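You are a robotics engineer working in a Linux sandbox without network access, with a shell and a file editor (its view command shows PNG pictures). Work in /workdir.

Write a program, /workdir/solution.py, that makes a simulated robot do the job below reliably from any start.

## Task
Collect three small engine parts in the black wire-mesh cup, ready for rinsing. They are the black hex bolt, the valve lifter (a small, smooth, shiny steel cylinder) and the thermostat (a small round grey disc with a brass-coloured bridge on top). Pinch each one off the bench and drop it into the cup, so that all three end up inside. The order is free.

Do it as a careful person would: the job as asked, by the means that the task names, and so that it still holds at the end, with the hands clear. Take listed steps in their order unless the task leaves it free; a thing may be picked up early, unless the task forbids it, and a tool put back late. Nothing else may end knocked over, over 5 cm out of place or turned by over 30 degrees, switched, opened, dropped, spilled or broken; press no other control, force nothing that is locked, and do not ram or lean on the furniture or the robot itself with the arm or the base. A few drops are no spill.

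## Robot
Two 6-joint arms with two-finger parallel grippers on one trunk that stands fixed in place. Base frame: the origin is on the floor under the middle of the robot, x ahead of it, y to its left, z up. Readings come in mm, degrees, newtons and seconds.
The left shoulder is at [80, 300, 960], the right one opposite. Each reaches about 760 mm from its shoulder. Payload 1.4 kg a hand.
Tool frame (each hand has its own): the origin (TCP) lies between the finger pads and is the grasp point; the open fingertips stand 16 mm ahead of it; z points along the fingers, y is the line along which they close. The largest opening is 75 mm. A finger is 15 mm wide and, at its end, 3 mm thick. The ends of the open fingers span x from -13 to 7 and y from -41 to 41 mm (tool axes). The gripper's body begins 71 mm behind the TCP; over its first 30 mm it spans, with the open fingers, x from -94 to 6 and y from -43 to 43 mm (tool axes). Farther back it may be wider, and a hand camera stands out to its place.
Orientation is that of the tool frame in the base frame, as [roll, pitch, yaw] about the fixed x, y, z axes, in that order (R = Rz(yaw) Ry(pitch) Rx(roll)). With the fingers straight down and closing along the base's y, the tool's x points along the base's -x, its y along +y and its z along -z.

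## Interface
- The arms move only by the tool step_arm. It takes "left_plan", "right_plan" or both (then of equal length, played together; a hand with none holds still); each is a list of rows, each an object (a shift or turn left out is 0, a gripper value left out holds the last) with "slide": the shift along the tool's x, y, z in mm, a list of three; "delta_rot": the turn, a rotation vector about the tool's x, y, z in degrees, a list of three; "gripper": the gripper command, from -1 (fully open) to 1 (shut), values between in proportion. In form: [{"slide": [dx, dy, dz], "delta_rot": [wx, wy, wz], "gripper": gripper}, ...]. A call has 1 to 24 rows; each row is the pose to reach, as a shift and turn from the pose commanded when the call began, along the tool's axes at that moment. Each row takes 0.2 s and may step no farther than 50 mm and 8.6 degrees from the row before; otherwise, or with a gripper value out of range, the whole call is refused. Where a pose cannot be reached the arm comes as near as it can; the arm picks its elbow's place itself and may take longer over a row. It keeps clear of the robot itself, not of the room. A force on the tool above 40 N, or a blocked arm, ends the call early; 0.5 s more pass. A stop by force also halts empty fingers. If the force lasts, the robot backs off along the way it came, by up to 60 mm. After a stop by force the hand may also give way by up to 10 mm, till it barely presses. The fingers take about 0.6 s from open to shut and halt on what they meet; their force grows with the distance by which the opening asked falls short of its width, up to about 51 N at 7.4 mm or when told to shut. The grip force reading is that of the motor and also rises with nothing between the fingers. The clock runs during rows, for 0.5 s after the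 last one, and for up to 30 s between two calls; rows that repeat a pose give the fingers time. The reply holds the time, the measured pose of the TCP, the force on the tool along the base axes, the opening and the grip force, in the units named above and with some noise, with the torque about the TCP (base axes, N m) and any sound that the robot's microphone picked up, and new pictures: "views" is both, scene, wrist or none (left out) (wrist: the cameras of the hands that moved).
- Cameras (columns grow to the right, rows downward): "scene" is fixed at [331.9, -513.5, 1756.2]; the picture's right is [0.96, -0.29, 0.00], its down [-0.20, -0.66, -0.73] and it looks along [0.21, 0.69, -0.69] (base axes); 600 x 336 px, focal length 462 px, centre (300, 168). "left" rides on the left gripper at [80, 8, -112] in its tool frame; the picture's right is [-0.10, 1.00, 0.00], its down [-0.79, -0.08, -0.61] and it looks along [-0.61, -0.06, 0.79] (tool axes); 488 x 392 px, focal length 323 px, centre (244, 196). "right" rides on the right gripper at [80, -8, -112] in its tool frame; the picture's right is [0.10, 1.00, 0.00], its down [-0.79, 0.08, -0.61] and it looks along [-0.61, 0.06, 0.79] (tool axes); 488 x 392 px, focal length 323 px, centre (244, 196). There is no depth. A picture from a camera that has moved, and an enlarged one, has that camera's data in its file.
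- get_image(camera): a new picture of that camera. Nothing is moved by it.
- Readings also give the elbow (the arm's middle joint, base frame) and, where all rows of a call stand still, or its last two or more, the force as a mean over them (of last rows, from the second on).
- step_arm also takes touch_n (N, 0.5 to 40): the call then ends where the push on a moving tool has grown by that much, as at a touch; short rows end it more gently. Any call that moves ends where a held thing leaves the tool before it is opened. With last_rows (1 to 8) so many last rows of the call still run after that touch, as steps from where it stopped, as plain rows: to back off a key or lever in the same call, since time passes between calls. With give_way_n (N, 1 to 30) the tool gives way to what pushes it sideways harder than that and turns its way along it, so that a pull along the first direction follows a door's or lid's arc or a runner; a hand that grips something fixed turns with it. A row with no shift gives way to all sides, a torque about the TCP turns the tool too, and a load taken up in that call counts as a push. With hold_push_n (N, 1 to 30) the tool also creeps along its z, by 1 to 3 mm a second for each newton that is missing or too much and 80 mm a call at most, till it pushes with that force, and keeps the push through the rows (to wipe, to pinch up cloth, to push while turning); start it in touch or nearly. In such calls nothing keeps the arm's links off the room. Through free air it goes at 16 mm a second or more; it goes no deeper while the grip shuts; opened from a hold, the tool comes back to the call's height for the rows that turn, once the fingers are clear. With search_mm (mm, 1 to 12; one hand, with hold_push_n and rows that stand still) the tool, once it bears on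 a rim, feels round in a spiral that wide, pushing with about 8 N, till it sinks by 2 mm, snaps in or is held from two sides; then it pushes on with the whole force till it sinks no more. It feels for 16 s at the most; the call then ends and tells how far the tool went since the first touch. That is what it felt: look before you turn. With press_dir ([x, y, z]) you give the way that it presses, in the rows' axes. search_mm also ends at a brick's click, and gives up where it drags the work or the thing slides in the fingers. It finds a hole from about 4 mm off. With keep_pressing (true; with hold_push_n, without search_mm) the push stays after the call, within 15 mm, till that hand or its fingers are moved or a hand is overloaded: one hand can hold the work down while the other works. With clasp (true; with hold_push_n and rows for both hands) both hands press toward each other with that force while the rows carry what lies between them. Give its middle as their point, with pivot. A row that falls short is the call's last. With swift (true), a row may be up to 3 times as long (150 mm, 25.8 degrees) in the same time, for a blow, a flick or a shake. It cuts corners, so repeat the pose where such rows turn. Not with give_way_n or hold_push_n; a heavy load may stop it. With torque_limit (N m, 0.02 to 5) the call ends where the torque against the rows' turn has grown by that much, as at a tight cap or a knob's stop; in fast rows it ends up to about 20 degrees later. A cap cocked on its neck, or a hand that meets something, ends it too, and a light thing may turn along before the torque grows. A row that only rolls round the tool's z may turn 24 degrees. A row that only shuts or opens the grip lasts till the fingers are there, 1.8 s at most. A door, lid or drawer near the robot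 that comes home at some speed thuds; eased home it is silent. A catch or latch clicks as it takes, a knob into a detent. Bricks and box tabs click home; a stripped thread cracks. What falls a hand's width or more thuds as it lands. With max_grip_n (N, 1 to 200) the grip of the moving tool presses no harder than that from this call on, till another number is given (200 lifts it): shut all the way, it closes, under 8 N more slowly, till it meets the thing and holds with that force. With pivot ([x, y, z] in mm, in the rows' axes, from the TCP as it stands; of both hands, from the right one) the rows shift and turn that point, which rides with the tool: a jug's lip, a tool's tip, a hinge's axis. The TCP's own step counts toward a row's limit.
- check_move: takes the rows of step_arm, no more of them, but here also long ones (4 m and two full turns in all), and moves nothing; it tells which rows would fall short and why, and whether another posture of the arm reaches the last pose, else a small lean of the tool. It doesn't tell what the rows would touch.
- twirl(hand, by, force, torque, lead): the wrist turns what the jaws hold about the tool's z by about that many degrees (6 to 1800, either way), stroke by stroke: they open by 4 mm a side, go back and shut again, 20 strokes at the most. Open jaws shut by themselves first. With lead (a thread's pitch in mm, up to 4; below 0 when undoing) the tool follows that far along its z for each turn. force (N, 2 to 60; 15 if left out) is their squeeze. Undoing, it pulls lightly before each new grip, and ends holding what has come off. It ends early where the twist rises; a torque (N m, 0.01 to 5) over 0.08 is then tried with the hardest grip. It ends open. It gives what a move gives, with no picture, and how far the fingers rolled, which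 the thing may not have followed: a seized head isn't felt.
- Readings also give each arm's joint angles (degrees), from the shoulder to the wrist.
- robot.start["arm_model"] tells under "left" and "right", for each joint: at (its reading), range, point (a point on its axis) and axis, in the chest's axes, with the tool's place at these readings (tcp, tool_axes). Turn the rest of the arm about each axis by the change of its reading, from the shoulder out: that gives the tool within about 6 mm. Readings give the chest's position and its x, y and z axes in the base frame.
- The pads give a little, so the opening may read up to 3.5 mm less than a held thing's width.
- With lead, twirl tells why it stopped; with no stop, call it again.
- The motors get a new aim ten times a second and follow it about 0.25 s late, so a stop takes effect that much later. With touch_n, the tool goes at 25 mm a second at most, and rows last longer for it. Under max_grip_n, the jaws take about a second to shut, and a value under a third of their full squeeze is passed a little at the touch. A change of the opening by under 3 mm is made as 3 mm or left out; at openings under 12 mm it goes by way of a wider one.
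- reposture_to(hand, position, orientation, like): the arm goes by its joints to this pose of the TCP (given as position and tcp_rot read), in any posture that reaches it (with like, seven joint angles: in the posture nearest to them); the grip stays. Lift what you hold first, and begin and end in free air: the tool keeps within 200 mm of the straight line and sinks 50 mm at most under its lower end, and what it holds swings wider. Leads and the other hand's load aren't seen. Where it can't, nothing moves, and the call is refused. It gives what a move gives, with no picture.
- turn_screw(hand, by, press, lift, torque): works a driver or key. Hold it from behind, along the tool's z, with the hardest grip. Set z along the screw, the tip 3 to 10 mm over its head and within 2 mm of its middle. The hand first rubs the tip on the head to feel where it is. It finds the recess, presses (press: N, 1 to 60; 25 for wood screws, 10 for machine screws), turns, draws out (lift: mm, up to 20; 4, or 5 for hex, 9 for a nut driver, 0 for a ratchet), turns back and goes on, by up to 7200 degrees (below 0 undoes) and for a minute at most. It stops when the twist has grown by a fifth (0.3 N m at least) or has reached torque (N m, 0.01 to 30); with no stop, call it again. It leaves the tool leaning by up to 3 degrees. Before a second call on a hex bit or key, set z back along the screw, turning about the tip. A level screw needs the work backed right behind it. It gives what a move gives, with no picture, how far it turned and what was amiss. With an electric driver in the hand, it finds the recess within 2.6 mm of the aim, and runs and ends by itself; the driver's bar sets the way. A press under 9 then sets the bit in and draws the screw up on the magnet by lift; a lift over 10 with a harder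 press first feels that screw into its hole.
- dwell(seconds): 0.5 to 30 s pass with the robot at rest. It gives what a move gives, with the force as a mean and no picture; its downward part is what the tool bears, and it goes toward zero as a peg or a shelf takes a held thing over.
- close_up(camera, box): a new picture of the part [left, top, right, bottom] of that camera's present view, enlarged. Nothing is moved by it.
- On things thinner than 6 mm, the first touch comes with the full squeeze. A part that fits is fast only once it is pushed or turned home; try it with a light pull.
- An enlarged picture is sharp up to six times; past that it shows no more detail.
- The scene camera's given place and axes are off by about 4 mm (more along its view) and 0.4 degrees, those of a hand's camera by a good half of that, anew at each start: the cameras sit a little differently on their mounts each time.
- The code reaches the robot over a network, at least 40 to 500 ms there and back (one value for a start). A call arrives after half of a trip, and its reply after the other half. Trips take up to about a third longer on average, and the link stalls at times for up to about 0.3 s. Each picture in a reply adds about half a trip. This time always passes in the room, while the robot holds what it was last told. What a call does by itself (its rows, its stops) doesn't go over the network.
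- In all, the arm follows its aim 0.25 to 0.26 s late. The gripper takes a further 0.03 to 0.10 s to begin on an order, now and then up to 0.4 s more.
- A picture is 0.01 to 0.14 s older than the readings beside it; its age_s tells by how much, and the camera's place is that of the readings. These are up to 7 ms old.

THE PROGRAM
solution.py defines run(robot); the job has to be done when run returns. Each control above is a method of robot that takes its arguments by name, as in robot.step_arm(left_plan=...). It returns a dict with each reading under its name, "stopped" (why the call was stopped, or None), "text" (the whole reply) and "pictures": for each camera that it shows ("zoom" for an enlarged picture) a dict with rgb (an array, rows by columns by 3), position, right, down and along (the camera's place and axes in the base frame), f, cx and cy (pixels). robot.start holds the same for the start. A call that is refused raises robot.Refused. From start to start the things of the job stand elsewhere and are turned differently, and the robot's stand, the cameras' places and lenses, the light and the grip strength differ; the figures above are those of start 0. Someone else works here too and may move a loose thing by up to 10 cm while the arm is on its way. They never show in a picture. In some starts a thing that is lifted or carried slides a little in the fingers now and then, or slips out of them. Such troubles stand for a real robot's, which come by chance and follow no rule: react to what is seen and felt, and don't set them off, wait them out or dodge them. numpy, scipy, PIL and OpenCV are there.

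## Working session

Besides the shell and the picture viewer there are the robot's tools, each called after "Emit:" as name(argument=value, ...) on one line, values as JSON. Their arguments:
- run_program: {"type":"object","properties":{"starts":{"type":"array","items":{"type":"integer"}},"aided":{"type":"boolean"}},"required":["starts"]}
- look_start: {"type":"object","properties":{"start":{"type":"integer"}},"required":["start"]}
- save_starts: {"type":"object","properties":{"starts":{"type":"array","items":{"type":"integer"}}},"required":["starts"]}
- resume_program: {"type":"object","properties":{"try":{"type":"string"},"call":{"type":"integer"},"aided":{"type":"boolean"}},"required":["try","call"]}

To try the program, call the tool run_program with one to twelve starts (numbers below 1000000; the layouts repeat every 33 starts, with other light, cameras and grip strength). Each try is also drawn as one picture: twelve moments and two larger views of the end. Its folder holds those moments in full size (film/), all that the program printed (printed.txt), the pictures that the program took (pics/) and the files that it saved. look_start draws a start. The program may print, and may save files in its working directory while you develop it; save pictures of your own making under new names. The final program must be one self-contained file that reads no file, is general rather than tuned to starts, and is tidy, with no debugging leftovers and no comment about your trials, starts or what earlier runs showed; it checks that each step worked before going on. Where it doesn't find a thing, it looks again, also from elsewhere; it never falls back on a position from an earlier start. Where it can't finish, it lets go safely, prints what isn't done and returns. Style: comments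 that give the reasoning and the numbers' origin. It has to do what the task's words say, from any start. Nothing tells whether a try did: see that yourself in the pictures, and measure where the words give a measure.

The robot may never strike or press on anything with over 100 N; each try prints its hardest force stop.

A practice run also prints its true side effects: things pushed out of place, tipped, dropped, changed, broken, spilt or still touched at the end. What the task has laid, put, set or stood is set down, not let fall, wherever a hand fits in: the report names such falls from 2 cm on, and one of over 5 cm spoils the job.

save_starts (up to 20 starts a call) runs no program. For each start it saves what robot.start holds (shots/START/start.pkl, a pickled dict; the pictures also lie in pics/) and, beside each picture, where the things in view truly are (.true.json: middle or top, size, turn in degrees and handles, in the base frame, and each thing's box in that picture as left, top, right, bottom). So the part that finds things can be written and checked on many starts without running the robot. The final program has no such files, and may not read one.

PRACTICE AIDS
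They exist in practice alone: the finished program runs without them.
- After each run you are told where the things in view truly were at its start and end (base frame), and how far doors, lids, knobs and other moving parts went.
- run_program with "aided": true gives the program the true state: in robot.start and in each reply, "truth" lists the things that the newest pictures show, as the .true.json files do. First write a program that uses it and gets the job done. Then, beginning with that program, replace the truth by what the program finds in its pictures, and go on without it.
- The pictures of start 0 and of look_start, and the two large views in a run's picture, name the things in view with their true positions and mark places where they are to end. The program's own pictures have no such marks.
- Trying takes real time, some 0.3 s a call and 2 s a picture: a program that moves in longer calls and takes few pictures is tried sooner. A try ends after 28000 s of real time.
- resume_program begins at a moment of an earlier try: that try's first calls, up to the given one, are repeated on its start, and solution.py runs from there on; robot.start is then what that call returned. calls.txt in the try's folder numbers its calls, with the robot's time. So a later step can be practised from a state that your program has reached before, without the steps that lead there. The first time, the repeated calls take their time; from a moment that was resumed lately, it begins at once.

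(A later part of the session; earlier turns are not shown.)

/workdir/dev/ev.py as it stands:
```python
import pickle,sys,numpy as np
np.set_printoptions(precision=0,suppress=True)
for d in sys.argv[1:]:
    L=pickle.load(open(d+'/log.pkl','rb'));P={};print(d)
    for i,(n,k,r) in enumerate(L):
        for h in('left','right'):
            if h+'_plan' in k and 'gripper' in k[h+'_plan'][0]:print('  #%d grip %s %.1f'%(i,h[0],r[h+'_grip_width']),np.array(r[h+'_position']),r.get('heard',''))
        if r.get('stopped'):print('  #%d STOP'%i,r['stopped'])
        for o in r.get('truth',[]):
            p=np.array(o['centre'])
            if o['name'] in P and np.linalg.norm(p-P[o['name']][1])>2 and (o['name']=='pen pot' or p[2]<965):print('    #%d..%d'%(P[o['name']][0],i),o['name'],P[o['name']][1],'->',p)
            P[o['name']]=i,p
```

```bash
cd /workdir && python3 dev/ev.py runs/017_start317 runs/017_start313 runs/017_start312 runs/017_start315 | cut -c1-130
```

```text
runs/017_start317
  #51 grip r 52.5 [ 533. -333.  921.] 
    #50..51 thermostat [ 526. -335.  919.] -> [ 526. -333.  920.]
  #55 grip r 66.5 [ 518. -127. 1023.] thud, thud, thud
    #54..55 hex bolt [ 522. -106.  919.] -> [ 526. -106.  919.]
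    #54..55 thermostat [ 510. -124. 1026.] -> [517. 468.  57.]
  #56 grip r 0.0 [ 518. -127. 1023.] thud, thud, thud
    #55..56 thermostat [517. 468.  57.] -> [1387.  582.   29.]
    #56..57 thermostat [1387.  582.   29.] -> [1378.  590.   27.]
  #58 grip r 74.9 [ 614.   56. 1078.] 
    #57..58 thermostat [1378.  590.   27.] -> [1425.  582.   27.]
    #58..59 thermostat [1425.  582.   27.] -> [1420.  573.   27.]
  #168 grip l 20.0 [512.  90. 948.] 
  #172 grip l 34.0 [ 527.  206. 1080.] thud, thud, thud, thud
    #171..172 gummed valve lifter [ 526.  206. 1066.] -> [-163.  567.  180.]
  #173 grip l 0.0 [ 528.  206. 1083.] thud, thud, thud, thud
    #172..173 gummed valve lifter [-163.  567.  180.] -> [-1179.  1099.    49.]
    #173..174 gummed valve lifter [-1179.  1099.    49.] -> [-1152.  1085.    20.]
  #175 grip l 75.0 [ 596.   64. 1092.] 
  #292 grip l 10.8 [ 521. -108.  934.] 
    #291..292 hex bolt [ 526. -106.  919.] -> [ 524. -107.  919.]
    #292..293 hex bolt [ 524. -107.  919.] -> [512. -85. 959.]
  #294 grip l 24.6 [510. -83. 976.] 
    #293..294 hex bolt [512. -85. 959.] -> [510. -80. 919.]
  #295 grip l 0.0 [511. -84. 978.] 
  #297 grip l 75.0 [ 525.  204. 1049.] 
runs/017_start313
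  #50 grip r 52.9 [ 565. -146.  923.] 
    #49..50 thermostat [ 563. -145.  907.] -> [ 563. -148.  907.]
    #50..51 thermostat [ 563. -148.  907.] -> [ 547. -153.  951.]
  #54 grip r 67.0 [ 564. -136. 1028.] thud
    #53..54 thermostat [ 570. -139. 1010.] -> [ 648. -108.  920.]
  #55 grip r 0.0 [ 564. -136. 1028.] 
  #57 grip r 74.9 [ 672.   60. 1087.] 
  #143 grip l 20.5 [475. -16. 926.] 
  #145 grip l 34.6 [462.  -6. 977.] 
    #144..145 gummed valve lifter [461.  -3. 972.] -> [457. -39. 907.]
  #146 grip l 0.0 [463.  -6. 977.] 
  #148 grip l 74.9 [ 530.   45. 1030.] 
  #342 grip r 20.2 [459. -39. 915.] 
    #341..342 gummed valve lifter [457. -39. 907.] -> [460. -40. 907.]
    #342..343 gummed valve lifter [460. -40. 907.] -> [455. -52. 951.]
  #351 grip r 45.0 [ 674.   62. 1021.] thud
    #350..351 pen pot [682.  63. 945.] -> [687.  64. 945.]
    #350..351 gummed valve lifter [ 683.   61. 1012.] -> [674.  58. 925.]
  #355 grip r 36.0 [ 524.   22. 1038.] 
  #362 grip r 9.4 [617. -40. 921.] 
    #361..362 hex bolt [620. -38. 906.] -> [622. -41. 907.]
    #362..363 hex bolt [622. -41. 907.] -> [600. -53. 948.]
  #364 grip r 23.4 [595. -49. 963.] 
    #363..364 hex bolt [600. -53. 948.] -> [590. -18. 903.]
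  #365 grip r 0.0 [595. -49. 964.] 
  #367 grip r 36.0 [ 580.  -86. 1034.] 
  #387 grip r 47.9 [ 519.  -94. 1032.] 
  #393 grip r 10.8 [590. -18. 918.] 
    #393..394 hex bolt [591. -19. 903.] -> [571. -32. 944.]
  #402 grip r 35.6 [ 676.   61. 1027.] 
    #401..402 hex bolt [ 688.   65. 1016.] -> [695.  70. 935.]
    #402..403 hex bolt [695.  70. 935.] -> [700.  72. 934.]
  #406 grip r 74.9 [ 566.  -52. 1037.] 
  #413 grip r 51.5 [ 638. -107.  927.] 
    #412..413 thermostat [ 648. -108.  920.] -> [ 650. -110.  920.]
    #413..414 thermostat [ 650. -110.  920.] -> [ 622. -104.  955.]
  #422 grip r 74.5 [ 680.   63. 1033.] 
    #421..422 hex bolt [700.  72. 934.] -> [712.  70. 934.]
    #421..422 gummed valve lifter [675.  58. 924.] -> [664.  55. 924.]
    #421..422 thermostat [ 692.   66. 1030.] -> [690.  80. 929.]
runs/017_start312
  #50 grip r 51.9 [ 530. -213.  931.] 
    #50..51 thermostat [ 523. -216.  918.] -> [ 507. -219.  961.]
  #52 grip r 65.9 [ 514. -216.  980.] 
    #51..52 thermostat [ 507. -219.  961.] -> [ 541. -212.  918.]
  #53 grip r 0.0 [ 514. -216.  980.] 
  #55 grip r 74.9 [ 548. -153. 1049.] 
  #74 grip r 51.9 [ 549. -206.  931.] 
    #74..75 thermostat [ 541. -212.  918.] -> [ 524. -215.  961.]
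  #84 grip r 74.9 [ 665.   32. 1050.] 
    #83..84 pen pot [661.  25. 957.] -> [659.  27. 957.]
    #83..84 thermostat [ 664.   31. 1018.] -> [666.  31. 922.]
  #88 grip l 48.0 [ 116.  619. 1122.] 
  #101 grip l 10.5 [533.  98. 923.] 
    #100..101 hex bolt [529.  93. 918.] -> [532.  95. 918.]
    #101..102 hex bolt [532.  95. 918.] -> [520.  91. 948.]
  #105 grip l 24.6 [ 503.   23. 1021.] thud
    #104..105 hex bolt [ 505.   17. 1018.] -> [540.  64. 914.]
  #106 grip l 0.0 [ 503.   23. 1021.] 
  #108 grip l 48.4 [ 651.   29. 1073.] 
  #128 grip l 74.9 [ 462.  135. 1029.] 
  #134 grip l 19.9 [587.  19. 935.] 
    #133..134 gummed valve lifter [579.  20. 932.] -> [578.  16. 932.]
  #136 grip l 33.9 [560.  24. 976.] 
    #135..136 gummed valve lifter [554.  21. 973.] -> [557.  18. 932.]
  #137 grip l 0.0 [561.  24. 975.] 
  #139 grip l 74.9 [ 573.  187. 1036.] 
  #158 grip l 19.9 [564.  16. 938.] 
    #157..158 gummed valve lifter [557.  18. 932.] -> [556.  15. 932.]
  #168 grip l 44.9 [ 664.   23. 1021.] 
    #167..168 pen pot [659.  27. 957.] -> [654.  22. 957.]
    #167..168 gummed valve lifter [ 657.   23. 1013.] -> [638.  21. 922.]
    #167..168 thermostat [666.  31. 922.] -> [671.  26. 929.]
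  #172 grip l 47.6 [ 577.  106. 1037.] 
  #182 grip l 10.5 [536.  61. 923.] 
    #181..182 hex bolt [540.  63. 914.] -> [538.  61. 915.]
    #182..183 hex bolt [538.  61. 915.] -> [530.  76. 945.]
  #192 grip l 35.5 [ 652.   24. 1026.] 
    #191..192 hex bolt [ 654.   20. 1030.] -> [654.  18. 947.]
    #191..192 gummed valve lifter [638.  21. 922.] -> [640.  20. 923.]
runs/017_start315
  #53 grip l 10.8 [595.  36. 914.] 
    #53..54 hex bolt [597.  32. 905.] -> [580.  46. 944.]
  #57 grip l 24.6 [ 577.   88. 1023.] thud
    #56..57 hex bolt [ 579.   83. 1012.] -> [538. 100. 901.]
  #58 grip l 0.0 [ 577.   88. 1024.] 
  #60 grip l 74.8 [ 739.  130. 1082.] 
  #86 grip l 10.8 [538. 100. 913.] 
    #86..87 hex bolt [538. 101. 901.] -> [523. 107. 941.]
  #95 grip l 35.6 [ 745.  129. 1009.] 
    #94..95 hex bolt [ 755.  123. 1005.] -> [765. 117. 922.]
    #94..95 pen pot [755. 121. 944.] -> [762. 121. 944.]
    #95..96 hex bolt [765. 117. 922.] -> [762. 119. 905.]
  #108 grip r 51.3 [ 660. -251.  918.] 
    #108..109 thermostat [ 657. -250.  906.] -> [ 633. -252.  949.]
    #109..110 thermostat [ 633. -252.  949.] -> [561.   1. 942.]
    #110..111 thermostat [561.   1. 942.] -> [562.   0. 906.]
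  #113 grip r 75.0 [565.   2. 924.] 
  #122 grip l 74.8 [ 120.  622. 1125.] 
  #131 grip l 51.3 [569.   5. 916.] 
    #130..131 thermostat [564.   1. 906.] -> [566.   4. 906.]
    #131..132 thermostat [566.   4. 906.] -> [547.  15. 952.]
  #135 grip l 65.3 [ 534.   68. 1025.] thud
    #134..135 thermostat [ 532.   66. 1015.] -> [599.  35. 919.]
  #136 grip l 0.0 [ 534.   68. 1025.] 
  #138 grip l 74.4 [ 758.  124. 1079.] 
  #163 grip l 51.3 [605.  33. 913.] 
    #163..164 thermostat [598.  34. 919.] -> [575.  45. 960.]
  #172 grip l 75.0 [ 765.  126. 1010.] 
    #171..172 hex bolt [762. 119. 905.] -> [760. 120. 905.]
    #171..172 thermostat [ 756.  125. 1015.] -> [765. 128. 928.]
  #176 grip l 45.1 [ 603.  165. 1028.] 
  #183 grip l 20.0 [694. 221. 931.] 
    #182..183 gummed valve lifter [696. 219. 919.] -> [695. 221. 921.]
    #183..184 gummed valve lifter [695. 221. 921.] -> [667. 209. 953.]
  #185 grip l 34.1 [665. 207. 961.] 
    #184..185 gummed valve lifter [667. 209. 953.] -> [663. 215. 920.]
  #186 grip l 0.0 [664. 208. 960.] 
  #188 grip l 45.3 [ 580.   91. 1031.] 
  #208 grip l 75.0 [ 558.  266. 1023.] 
  #214 grip l 19.8 [667. 219. 927.] 
    #214..215 gummed valve lifter [664. 214. 919.] -> [637. 198. 949.]
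  #223 grip l 44.9 [ 760.  127. 1014.] 
    #222..223 hex bolt [760. 120. 905.] -> [758. 118. 905.]
    #222..223 thermostat [765. 128. 928.] -> [767. 127. 926.]
```

View /workdir/runs/017_start317/film.png

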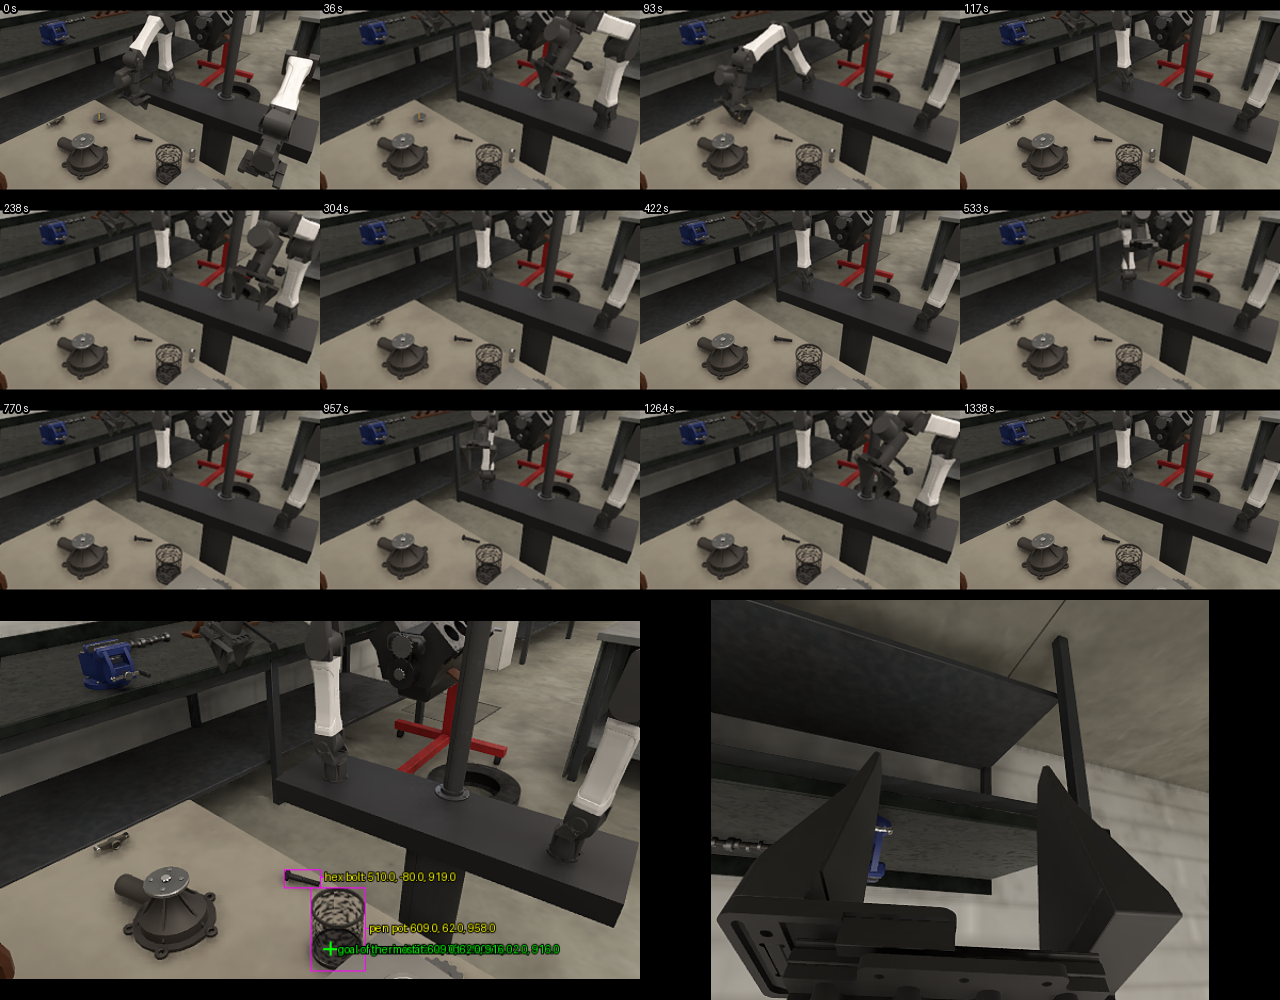

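```bash
cd /workdir && grep -v "drive\|RECOVER\|grip\|SETBACK in [^c]" runs/017_start313/trace.txt | sed 's/ err .*//' | cut -c1-230 | sed -n 22,125p
```

```text
110.2 #51 DROP
110.2 #51 INSPECT
112.5 #53 look 8 right cup 0.47 cup 0.65 cup 0.66 cup 0.64 bolt 0.39 bolt 0.80 bolt 0.84 bolt 0.82 pump 0.55 pump 0.33 pump 0.30 pump 0.39 seen ['cup', 'bolt', 'pump'] lvl 898.8
112.5 #53   confirmed cup [682.6  63.5 947.7]
122.0 #57 SURVEY
131.2 #69 look 9 scene cup 0.72 cup 0.62 cup 0.65 cup 0.57 head 0.84 head 0.84 head 0.84 head 0.84 gear 0.79 gear 0.80 gear 0.78 gear 0.81 lift 0.70 lift 0.70 bolt 0.81 bolt 0.81 seen ['cup', 'head', 'gear', 'lift', 'bolt'] lvl 89
131.2 #69   seek thermostat FOUND [ 644.6 -110.4  914.6] 146 0.85@644,-110/146 0.44@636,-105/52 0.36@646,-113/146 cpu 57
131.2 #69 INSPECT
154.6 #76 look 10 right cup 0.74 cup 0.70 cup 0.73 cup 0.73 bolt 0.87 bolt 0.87 bolt 0.84 bolt 0.85 pump 0.57 pump 0.52 pump 0.59 pump 0.56 ther 0.53 ther 0.50 ther 0.52 ther 0.31 seen ['cup', 'bolt', 'pump'] lvl 898.9
154.6 #76   seek thermostat no   0.42@618,-126/146 0.39@610,-129/146 0.38@612,-125/52 cpu 65
154.6 #76 SETBACK in confirm the thermostat is not where it was
154.6 #76 SURVEY
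172.1 #88 look 11 scene cup 0.69 cup 0.72 cup 0.64 cup 0.66 head 0.83 head 0.83 head 0.83 head 0.83 gear 0.79 gear 0.78 gear 0.79 gear 0.79 lift 0.73 lift 0.73 bolt 0.77 bolt 0.77 seen ['cup', 'head', 'gear', 'lift', 'bolt'] lvl 8
172.1 #88   seek thermostat FOUND [ 644.5 -110.7  914.8] 146 0.85@644,-110/146 0.43@648,-116/146 0.41@643,-111/52 cpu 75
172.1 #88 INSPECT
194.3 #95 look 12 right cup 0.71 cup 0.74 cup 0.73 cup 0.74 bolt 0.84 bolt 0.85 bolt 0.85 bolt 0.83 pump 0.56 pump 0.53 pump 0.43 pump 0.51 ther 0.53 ther 0.52 ther 0.54 ther 0.51 seen ['cup', 'bolt', 'pump'] lvl 899.2
194.3 #95   seek thermostat no   0.43@616,-127/146 0.38@632,-123/0 0.37@601,-204/146 cpu 82
194.3 #95 SETBACK in confirm the thermostat is not where it was
194.3 #95 SURVEY
211.7 #107 look 13 scene cup 0.71 cup 0.75 cup 0.65 cup 0.62 head 0.83 head 0.83 head 0.83 head 0.83 gear 0.79 gear 0.79 gear 0.79 gear 0.79 lift 0.71 lift 0.71 bolt 0.76 bolt 0.76 seen ['cup', 'head', 'gear', 'lift', 'bolt'] lvl 
211.7 #107   seek thermostat FOUND [ 644.4 -110.8  914.9] 146 0.85@644,-110/146 0.46@637,-107/52 0.38@650,-117/146 cpu 93
211.7 #107 INSPECT
234.4 #114 look 14 right cup 0.72 cup 0.76 cup 0.69 cup 0.75 bolt 0.85 bolt 0.85 bolt 0.85 bolt 0.86 pump 0.53 pump 0.55 pump 0.51 pump 0.55 ther 0.52 ther 0.50 ther 0.51 ther 0.52 seen ['cup', 'bolt', 'pump'] lvl 899.3
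234.4 #114   seek thermostat no   0.43@618,-126/146 0.40@615,-124/52 0.39@608,-138/0 cpu 101
234.4 #114 SETBACK in confirm the thermostat is not where it was
234.4 #114 SURVEY
252.3 #126 look 15 scene cup 0.73 cup 0.65 cup 0.64 cup 0.60 head 0.84 head 0.84 head 0.84 head 0.83 gear 0.77 gear 0.77 gear 0.77 gear 0.77 lift 0.70 lift 0.70 bolt 0.77 bolt 0.77 seen ['cup', 'head', 'gear', 'lift', 'bolt'] lvl 
252.3 #126   seek thermostat FOUND [ 644.2 -110.8  915. ] 146 0.85@644,-110/146 0.42@637,-106/52 0.37@646,-113/146 cpu 110
252.3 #126 INSPECT
273.9 #133 look 16 right cup 0.73 cup 0.74 cup 0.82 cup 0.72 bolt 0.85 bolt 0.85 bolt 0.87 bolt 0.85 pump 0.57 pump 0.41 pump 0.55 pump 0.47 ther 0.56 ther 0.49 ther 0.49 ther 0.53 seen ['cup', 'bolt', 'pump', 'ther'] lvl 899.3
273.9 #133   confirmed thermostat [ 644.4 -110.8  914.6]
273.9 #133 PICK left lifter 0
293.9 #138 look 17 left lift 0.81 lift 0.81 lift 0.81 lift 0.80 bolt 0.82 bolt 0.87 bolt 0.84 bolt 0.77 pump 0.50 pump 0.64 pump 0.63 pump 0.52 ther 0.66 ther 0.64 ther 0.73 ther 0.74 seen ['lift', 'bolt', 'pump', 'ther'] lvl 899.
293.9 #138   confirmed lifter [474.5 -14.9 922.4]
296.6 #140 look 18 left lift 0.81 lift 0.80 lift 0.58 lift 0.80 bolt 0.81 bolt 0.77 bolt 0.86 bolt 0.83 pump 0.57 pump 0.46 pump 0.51 pump 0.54 ther 0.71 ther 0.66 ther 0.70 ther 0.70 seen ['lift', 'bolt', 'pump', 'ther'] lvl 899.
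296.6 #140   confirmed lifter [474.2 -14.7 922.4]
307.8 #146 DROP
307.8 #146 INSPECT
311.5 #148 SURVEY
319.4 #160 look 19 scene cup 0.71 cup 0.72 cup 0.66 cup 0.61 head 0.84 head 0.84 head 0.84 head 0.84 gear 0.77 gear 0.77 gear 0.77 gear 0.78 bolt 0.53 bolt 0.80 ther 0.28 ther 0.88 seen ['cup', 'head', 'gear', 'bolt', 'ther'] lvl 
319.4 #160   seek lifter no   0.47@690,-137/180 0.47@441,-29/90 0.40@654,-106/180 cpu 119
334.8 #166 look 20 left cup 0.76 cup 0.78 cup 0.72 cup 0.76 head 0.93 head 0.93 head 0.93 head 0.93 gear 0.76 gear 0.76 gear 0.77 gear 0.76 bolt 0.88 bolt 0.89 bolt 0.88 bolt 0.87 pump 0.60 pump 0.61 pump 0.60 pump 0.65 ther 0.75 
334.8 #166   seek lifter no   0.54@716,10/180 0.54@460,-41/90 0.46@669,-138/90 cpu 125
345.3 #172 look 21 left cup 0.75 cup 0.67 cup 0.71 cup 0.69 bolt 0.92 bolt 0.92 bolt 0.92 bolt 0.89 pump 0.63 pump 0.63 pump 0.63 pump 0.63 ther 0.74 ther 0.71 ther 0.75 ther 0.72 seen ['cup', 'bolt', 'pump', 'ther'] lvl 898.8
345.3 #172   seek lifter FOUND [ 427.7 -195.7  906.1] 90 0.59@427,-195/90 0.53@439,-119/90 0.52@677,-138/90 cpu 130
345.3 #172 INSPECT
356.3 #178 look 22 left pump 0.61 pump 0.58 pump 0.61 pump 0.62 lift 0.34 lift 0.36 lift 0.39 lift 0.36 seen ['pump'] lvl 898.0
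356.3 #178   seek lifter no   0.41@440,-189/90 0.39@432,-287/90 0.34@437,-226/90 cpu 134
356.3 #178 SETBACK in confirm the lifter is not where it was
356.3 #178 SURVEY
372.1 #191 look 23 scene cup 0.72 cup 0.73 cup 0.65 cup 0.58 head 0.82 head 0.82 head 0.84 head 0.82 gear 0.79 gear 0.78 gear 0.79 gear 0.79 bolt 0.52 bolt 0.77 ther 0.28 ther 0.90 seen ['cup', 'head', 'gear', 'bolt', 'ther'] lvl 
372.1 #191   seek lifter no   0.52@690,-137/180 0.42@459,-39/90 0.40@653,-106/180 cpu 139
389.5 #198 look 24 left cup 0.71 cup 0.67 cup 0.76 cup 0.67 bolt 0.93 bolt 0.93 bolt 0.93 bolt 0.41 pump 0.54 pump 0.54 pump 0.54 pump 0.54 ther 0.74 ther 0.73 ther 0.74 ther 0.72 seen ['cup', 'bolt', 'pump', 'ther'] lvl 898.0
389.5 #198   seek lifter FOUND [ 416.8 -367.8  906.7] 90 0.59@416,-367/90 0.55@430,-205/90 0.47@437,-119/90 cpu 145
389.5 #198 INSPECT
410.2 #207 look 25 right lift 0.24 lift 0.36 lift 0.31 lift 0.34 seen [] lvl 898.0
410.2 #207   seek lifter no   0.35@435,-273/90 0.32@355,-434/90 0.30@376,-442/90 cpu 149
410.2 #207 SETBACK in confirm the lifter is not where it was
410.2 #207 SURVEY
421.7 #219 look 26 scene cup 0.71 cup 0.70 cup 0.71 cup 0.62 head 0.84 head 0.84 head 0.82 head 0.84 gear 0.78 gear 0.76 gear 0.78 gear 0.76 bolt 0.77 bolt 0.77 ther 0.89 ther 0.88 seen ['cup', 'head', 'gear', 'bolt', 'ther'] lvl 
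421.7 #219   seek lifter no   0.47@373,-170/180 0.46@416,-193/90 0.38@441,-106/90 cpu 154
438.9 #226 look 27 left cup 0.76 cup 0.77 cup 0.76 cup 0.63 bolt 0.87 bolt 0.87 bolt 0.88 bolt 0.80 pump 0.44 pump 0.39 pump 0.41 pump 0.38 ther 0.76 ther 0.77 ther 0.62 ther 0.76 seen ['cup', 'bolt', 'ther'] lvl 897.7
438.9 #226   seek lifter no   0.49@707,-310/90 0.47@419,-253/90 0.44@662,-475/90 cpu 159
448.6 #232 look 28 left  seen [] lvl 897.7
448.6 #232   seek lifter no   0.49@328,-625/180 0.48@416,-543/90 0.43@384,-135/90 cpu 164
467.6 #240 look 29 right pump 0.51 pump 0.55 pump 0.56 pump 0.57 seen ['pump'] lvl 897.1
467.6 #240   seek lifter no   0.40@621,-471/90 0.38@675,-265/90 0.38@717,-326/180 cpu 168
476.5 #246 look 30 right cup 0.68 cup 0.69 cup 0.64 cup 0.66 bolt 0.86 bolt 0.85 bolt 0.82 bolt 0.89 pump 0.60 pump 0.62 pump 0.62 pump 0.61 ther 0.51 ther 0.69 ther 0.67 ther 0.72 seen ['cup', 'bolt', 'pump', 'ther'] lvl 897.0
476.5 #246   seek lifter no   0.43@684,-262/90 0.38@654,-476/90 0.37@695,-313/90 cpu 172
497.7 #255 look 31 left  seen [] lvl 897.0
497.7 #255   seek lifter FOUND [ 466.5 -517.   907.5] 90 0.57@466,-516/90 0.43@463,-509/0 0.43@376,-584/90 cpu 175
497.7 #255 INSPECT
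518.6 #265 look 32 right lift 0.05 lift 0.10 lift 0.12 lift 0.18 seen [] lvl 897.2
518.6 #265   seek lifter no   0.40@443,-445/90 0.28@509,-485/180 0.28@495,-484/0 cpu 179
518.6 #265 SETBACK in confirm the lifter is not where it was
518.6 #265 SURVEY
529.9 #277 look 33 scene cup 0.70 cup 0.72 cup 0.70 cup 0.64 head 0.85 head 0.85 head 0.85 head 0.85 gear 0.77 gear 0.78 gear 0.77 gear 0.78 bolt 0.79 bolt 0.77 ther 0.90 ther 0.90 seen ['cup', 'head', 'gear', 'bolt', 'ther'] lvl 
529.9 #277   seek lifter no   0.35@233,-406/180 0.29@440,-267/90 0.28@418,-231/0 cpu 182
545.5 #284 look 34 left bolt 0.90 bolt 0.90 bolt 0.90 bolt 0.78 ther 0.76 ther 0.74 ther 0.76 ther 0.77 seen ['bolt', 'ther'] lvl 897.1
545.5 #284   seek lifter FOUND [ 416.5 -242.   908.2] 90 0.57@416,-241/90 0.48@418,-229/90 0.37@661,-474/90 cpu 187
545.5 #284 INSPECT
555.6 #290 look 35 left pump 0.62 pump 0.58 pump 0.59 pump 0.58 lift 0.37 lift 0.36 lift 0.36 lift 0.37 seen ['pump'] lvl 897.0
555.6 #290   seek lifter no   0.50@425,-285/90 0.43@419,-384/90 0.43@419,-375/90 cpu 190
555.6 #290 SETBACK in confirm the lifter is not where it was
555.6 #290 SURVEY
571.2 #303 look 36 scene cup 0.74 cup 0.62 cup 0.66 cup 0.63 head 0.84 head 0.84 head 0.84 head 0.84 gear 0.79 gear 0.79 gear 0.79 gear 0.79 bolt 0.77 bolt 0.77 ther 0.89 ther 0.90 seen ['cup', 'head', 'gear', 'bolt', 'ther'] lvl 
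571.2 #303   seek lifter no   0.42@690,-137/0 0.41@653,-105/180 0.39@442,-190/180 cpu 195
588.5 #310 look 37 left cup 0.76 cup 0.69 cup 0.77 cup 0.69 bolt 0.97 bolt 0.96 bolt 0.95 bolt 0.88 pump 0.65 pump 0.65 pump 0.64 pump 0.65 seen ['cup', 'bolt', 'pump'] lvl 897.0
588.5 #310   seek lifter no   0.58@426,-241/90 0.58@385,-289/180 0.47@431,-142/90 cpu 201
598.8 #316 look 38 left  seen [] lvl 897.0
598.8 #316   seek lifter no   0.44@334,-390/0 0.41@424,-537/0 0.40@364,-355/180 cpu 206
618.1 #324 look 39 right cup 0.75 cup 0.77 cup 0.66 cup 0.65 bolt 0.84 bolt 0.84 bolt 0.84 bolt 0.85 pump 0.63 pump 0.63 pump 0.63 pump 0.63 ther 0.49 ther 0.72 ther 0.60 ther 0.69 seen ['cup', 'bolt', 'pump', 'ther'] lvl 896.8
618.1 #324   seek lifter no   0.46@625,-126/90 0.43@635,-182/90 0.39@698,-313/90 cpu 210
627.3 #330 look 40 right cup 0.64 cup 0.66 cup 0.62 cup 0.64 gear 0.70 gear 0.69 gear 0.70 gear 0.70 bolt 0.88 bolt 0.87 bolt 0.88 bolt 0.87 pump 0.62 pump 0.45 pump 0.32 pump 0.62 ther 0.70 ther 0.68 ther 0.70 ther 0.73 seen ['cu
627.3 #330   seek lifter FOUND [458.8 -40.  907.5] 90 0.74@458,-40/90 0.42@678,-89/90 0.38@640,-113/90 cpu 215
627.3 #330 INSPECT
636.8 #336 look 41 right cup 0.85 cup 0.83 cup 0.82 cup 0.57 ther 0.65 ther 0.69 ther 0.67 ther 0.64 lift 0.71 lift 0.73 lift 0.52 lift 0.73 seen ['cup', 'ther', 'lift'] lvl 897.5
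636.8 #336   confirmed lifter [458.1 -38.8 908. ]
636.8 #336 PICK right lifter 0
643.8 #338 look 42 right gear 0.54 gear 0.53 gear 0.54 gear 0.54 bolt 0.80 bolt 0.88 bolt 0.81 bolt 0.82 lift 0.79 lift 0.76 lift 0.77 lift 0.78 seen ['gear', 'bolt', 'lift'] lvl 896.9
643.8 #338   confirmed lifter [459.  -39.2 907.4]
646.5 #340 look 43 right gear 0.61 gear 0.60 gear 0.61 gear 0.58 lift 0.79 lift 0.79 lift 0.79 lift 0.79 seen ['gear', 'lift'] lvl 897.4
646.5 #340   confirmed lifter [458.  -38.6 907.9]
653.0 #343 DROP
```

```bash
cd /workdir && cat > dev/t35.py <<'E'
import pickle,glob,numpy as np
np.set_printoptions(precision=0,suppress=True)
n=0
for f in sorted(glob.glob('runs/*/log.pkl')):
    if '017_' in f: continue
    L=pickle.load(open(f,'rb'));P={};H=[]
    if not L[0][2].get('truth'):continue
    n+=1;last=None
    for i,(nm,k,r) in enumerate(L):
        if 'left_position' in r:last=np.array([r['left_position'],r['right_position']])
        H.append(last)
        for o in r.get('truth',[]):
            p=np.array(o['centre'])
            if o['name'] in P:
                j,q=P[o['name']]
                if np.linalg.norm(p-q)>8 and min(np.linalg.norm(h-q,axis=1).min() for h in H[j:])>110:print(f,j,i,o['name'],q,p)
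            P[o['name']]=i,p
print(n,'aided logs')
E
python3 dev/t35.py
```

```text
runs/009_start11/log.pkl 59 60 pen pot [627.  58. 949.] [638.  52. 949.]
runs/009_start12/log.pkl 59 60 gummed valve lifter [693.  86. 915.] [694.  97. 915.]
runs/009_start12/log.pkl 80 81 gummed valve lifter [694.  97. 915.] [696. 106. 915.]
runs/009_start17/log.pkl 78 79 gummed valve lifter [ 695. -497.  927.] [ 693. -505.  925.]
runs/009_start17/log.pkl 96 97 hex bolt [ 715. -504.  930.] [ 714. -493.  908.]
runs/009_start2/log.pkl 61 62 gummed valve lifter [743.  -1. 906.] [733.  11. 906.]
runs/009_start2/log.pkl 81 82 gummed valve lifter [733.  11. 906.] [732.  21. 905.]
runs/010_start15/log.pkl 56 57 pen pot [661.  25. 948.] [671.  28. 948.]
runs/010_start15/log.pkl 77 78 thermostat [663.  30. 913.] [671.  26. 913.]
runs/010_start15/log.pkl 98 99 hex bolt [664.  25. 946.] [661.  22. 936.]
runs/010_start15/log.pkl 98 99 thermostat [671.  26. 913.] [680.  29. 915.]
runs/010_start27/log.pkl 79 80 thermostat [ 798. -100.  915.] [788. -93. 916.]
runs/010_start30/log.pkl 79 80 thermostat [799.  97. 925.] [788.  90. 926.]
runs/010_start32/log.pkl 104 105 gummed valve lifter [781. 176. 910.] [790. 195. 909.]
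runs/011_start40/log.pkl 76 77 thermostat [708.  69. 912.] [699.  86. 912.]
runs/011_start43/log.pkl 64 65 gummed valve lifter [765.  55. 919.] [765.  66. 919.]
runs/011_start47/log.pkl 78 79 thermostat [752. -12. 908.] [742.  -9. 908.]
runs/012_start115/log.pkl 80 81 thermostat [699.  75. 913.] [695.  83. 919.]
runs/013_start124/log.pkl 77 78 thermostat [836. 236. 913.] [823. 233. 913.]
runs/016_start306/log.pkl 131 132 hex bolt [743. 163. 915.] [758. 161. 915.]
runs/016_start306/log.pkl 131 132 gummed valve lifter [743. 147. 906.] [758. 145. 906.]
53 aided logs
```

```bash
cd /workdir && python3 -c "
import cv2,numpy as np
d='runs/017_start313/'
ims=[cv2.resize(cv2.imread(d+n),(976,784)) for n in ['v16_right.jpg','v20_left.jpg','v21_left.jpg']]
s=cv2.imread(d+'v23_scene.jpg');print(s.shape)
ims.append(cv2.resize(s[500:892,750:1238],(976,784)))
cv2.imwrite('dev/a.png',np.vstack([np.hstack(ims[:2]),np.hstack(ims[2:])]))
"
```

```text
(1008, 1800, 3)
```

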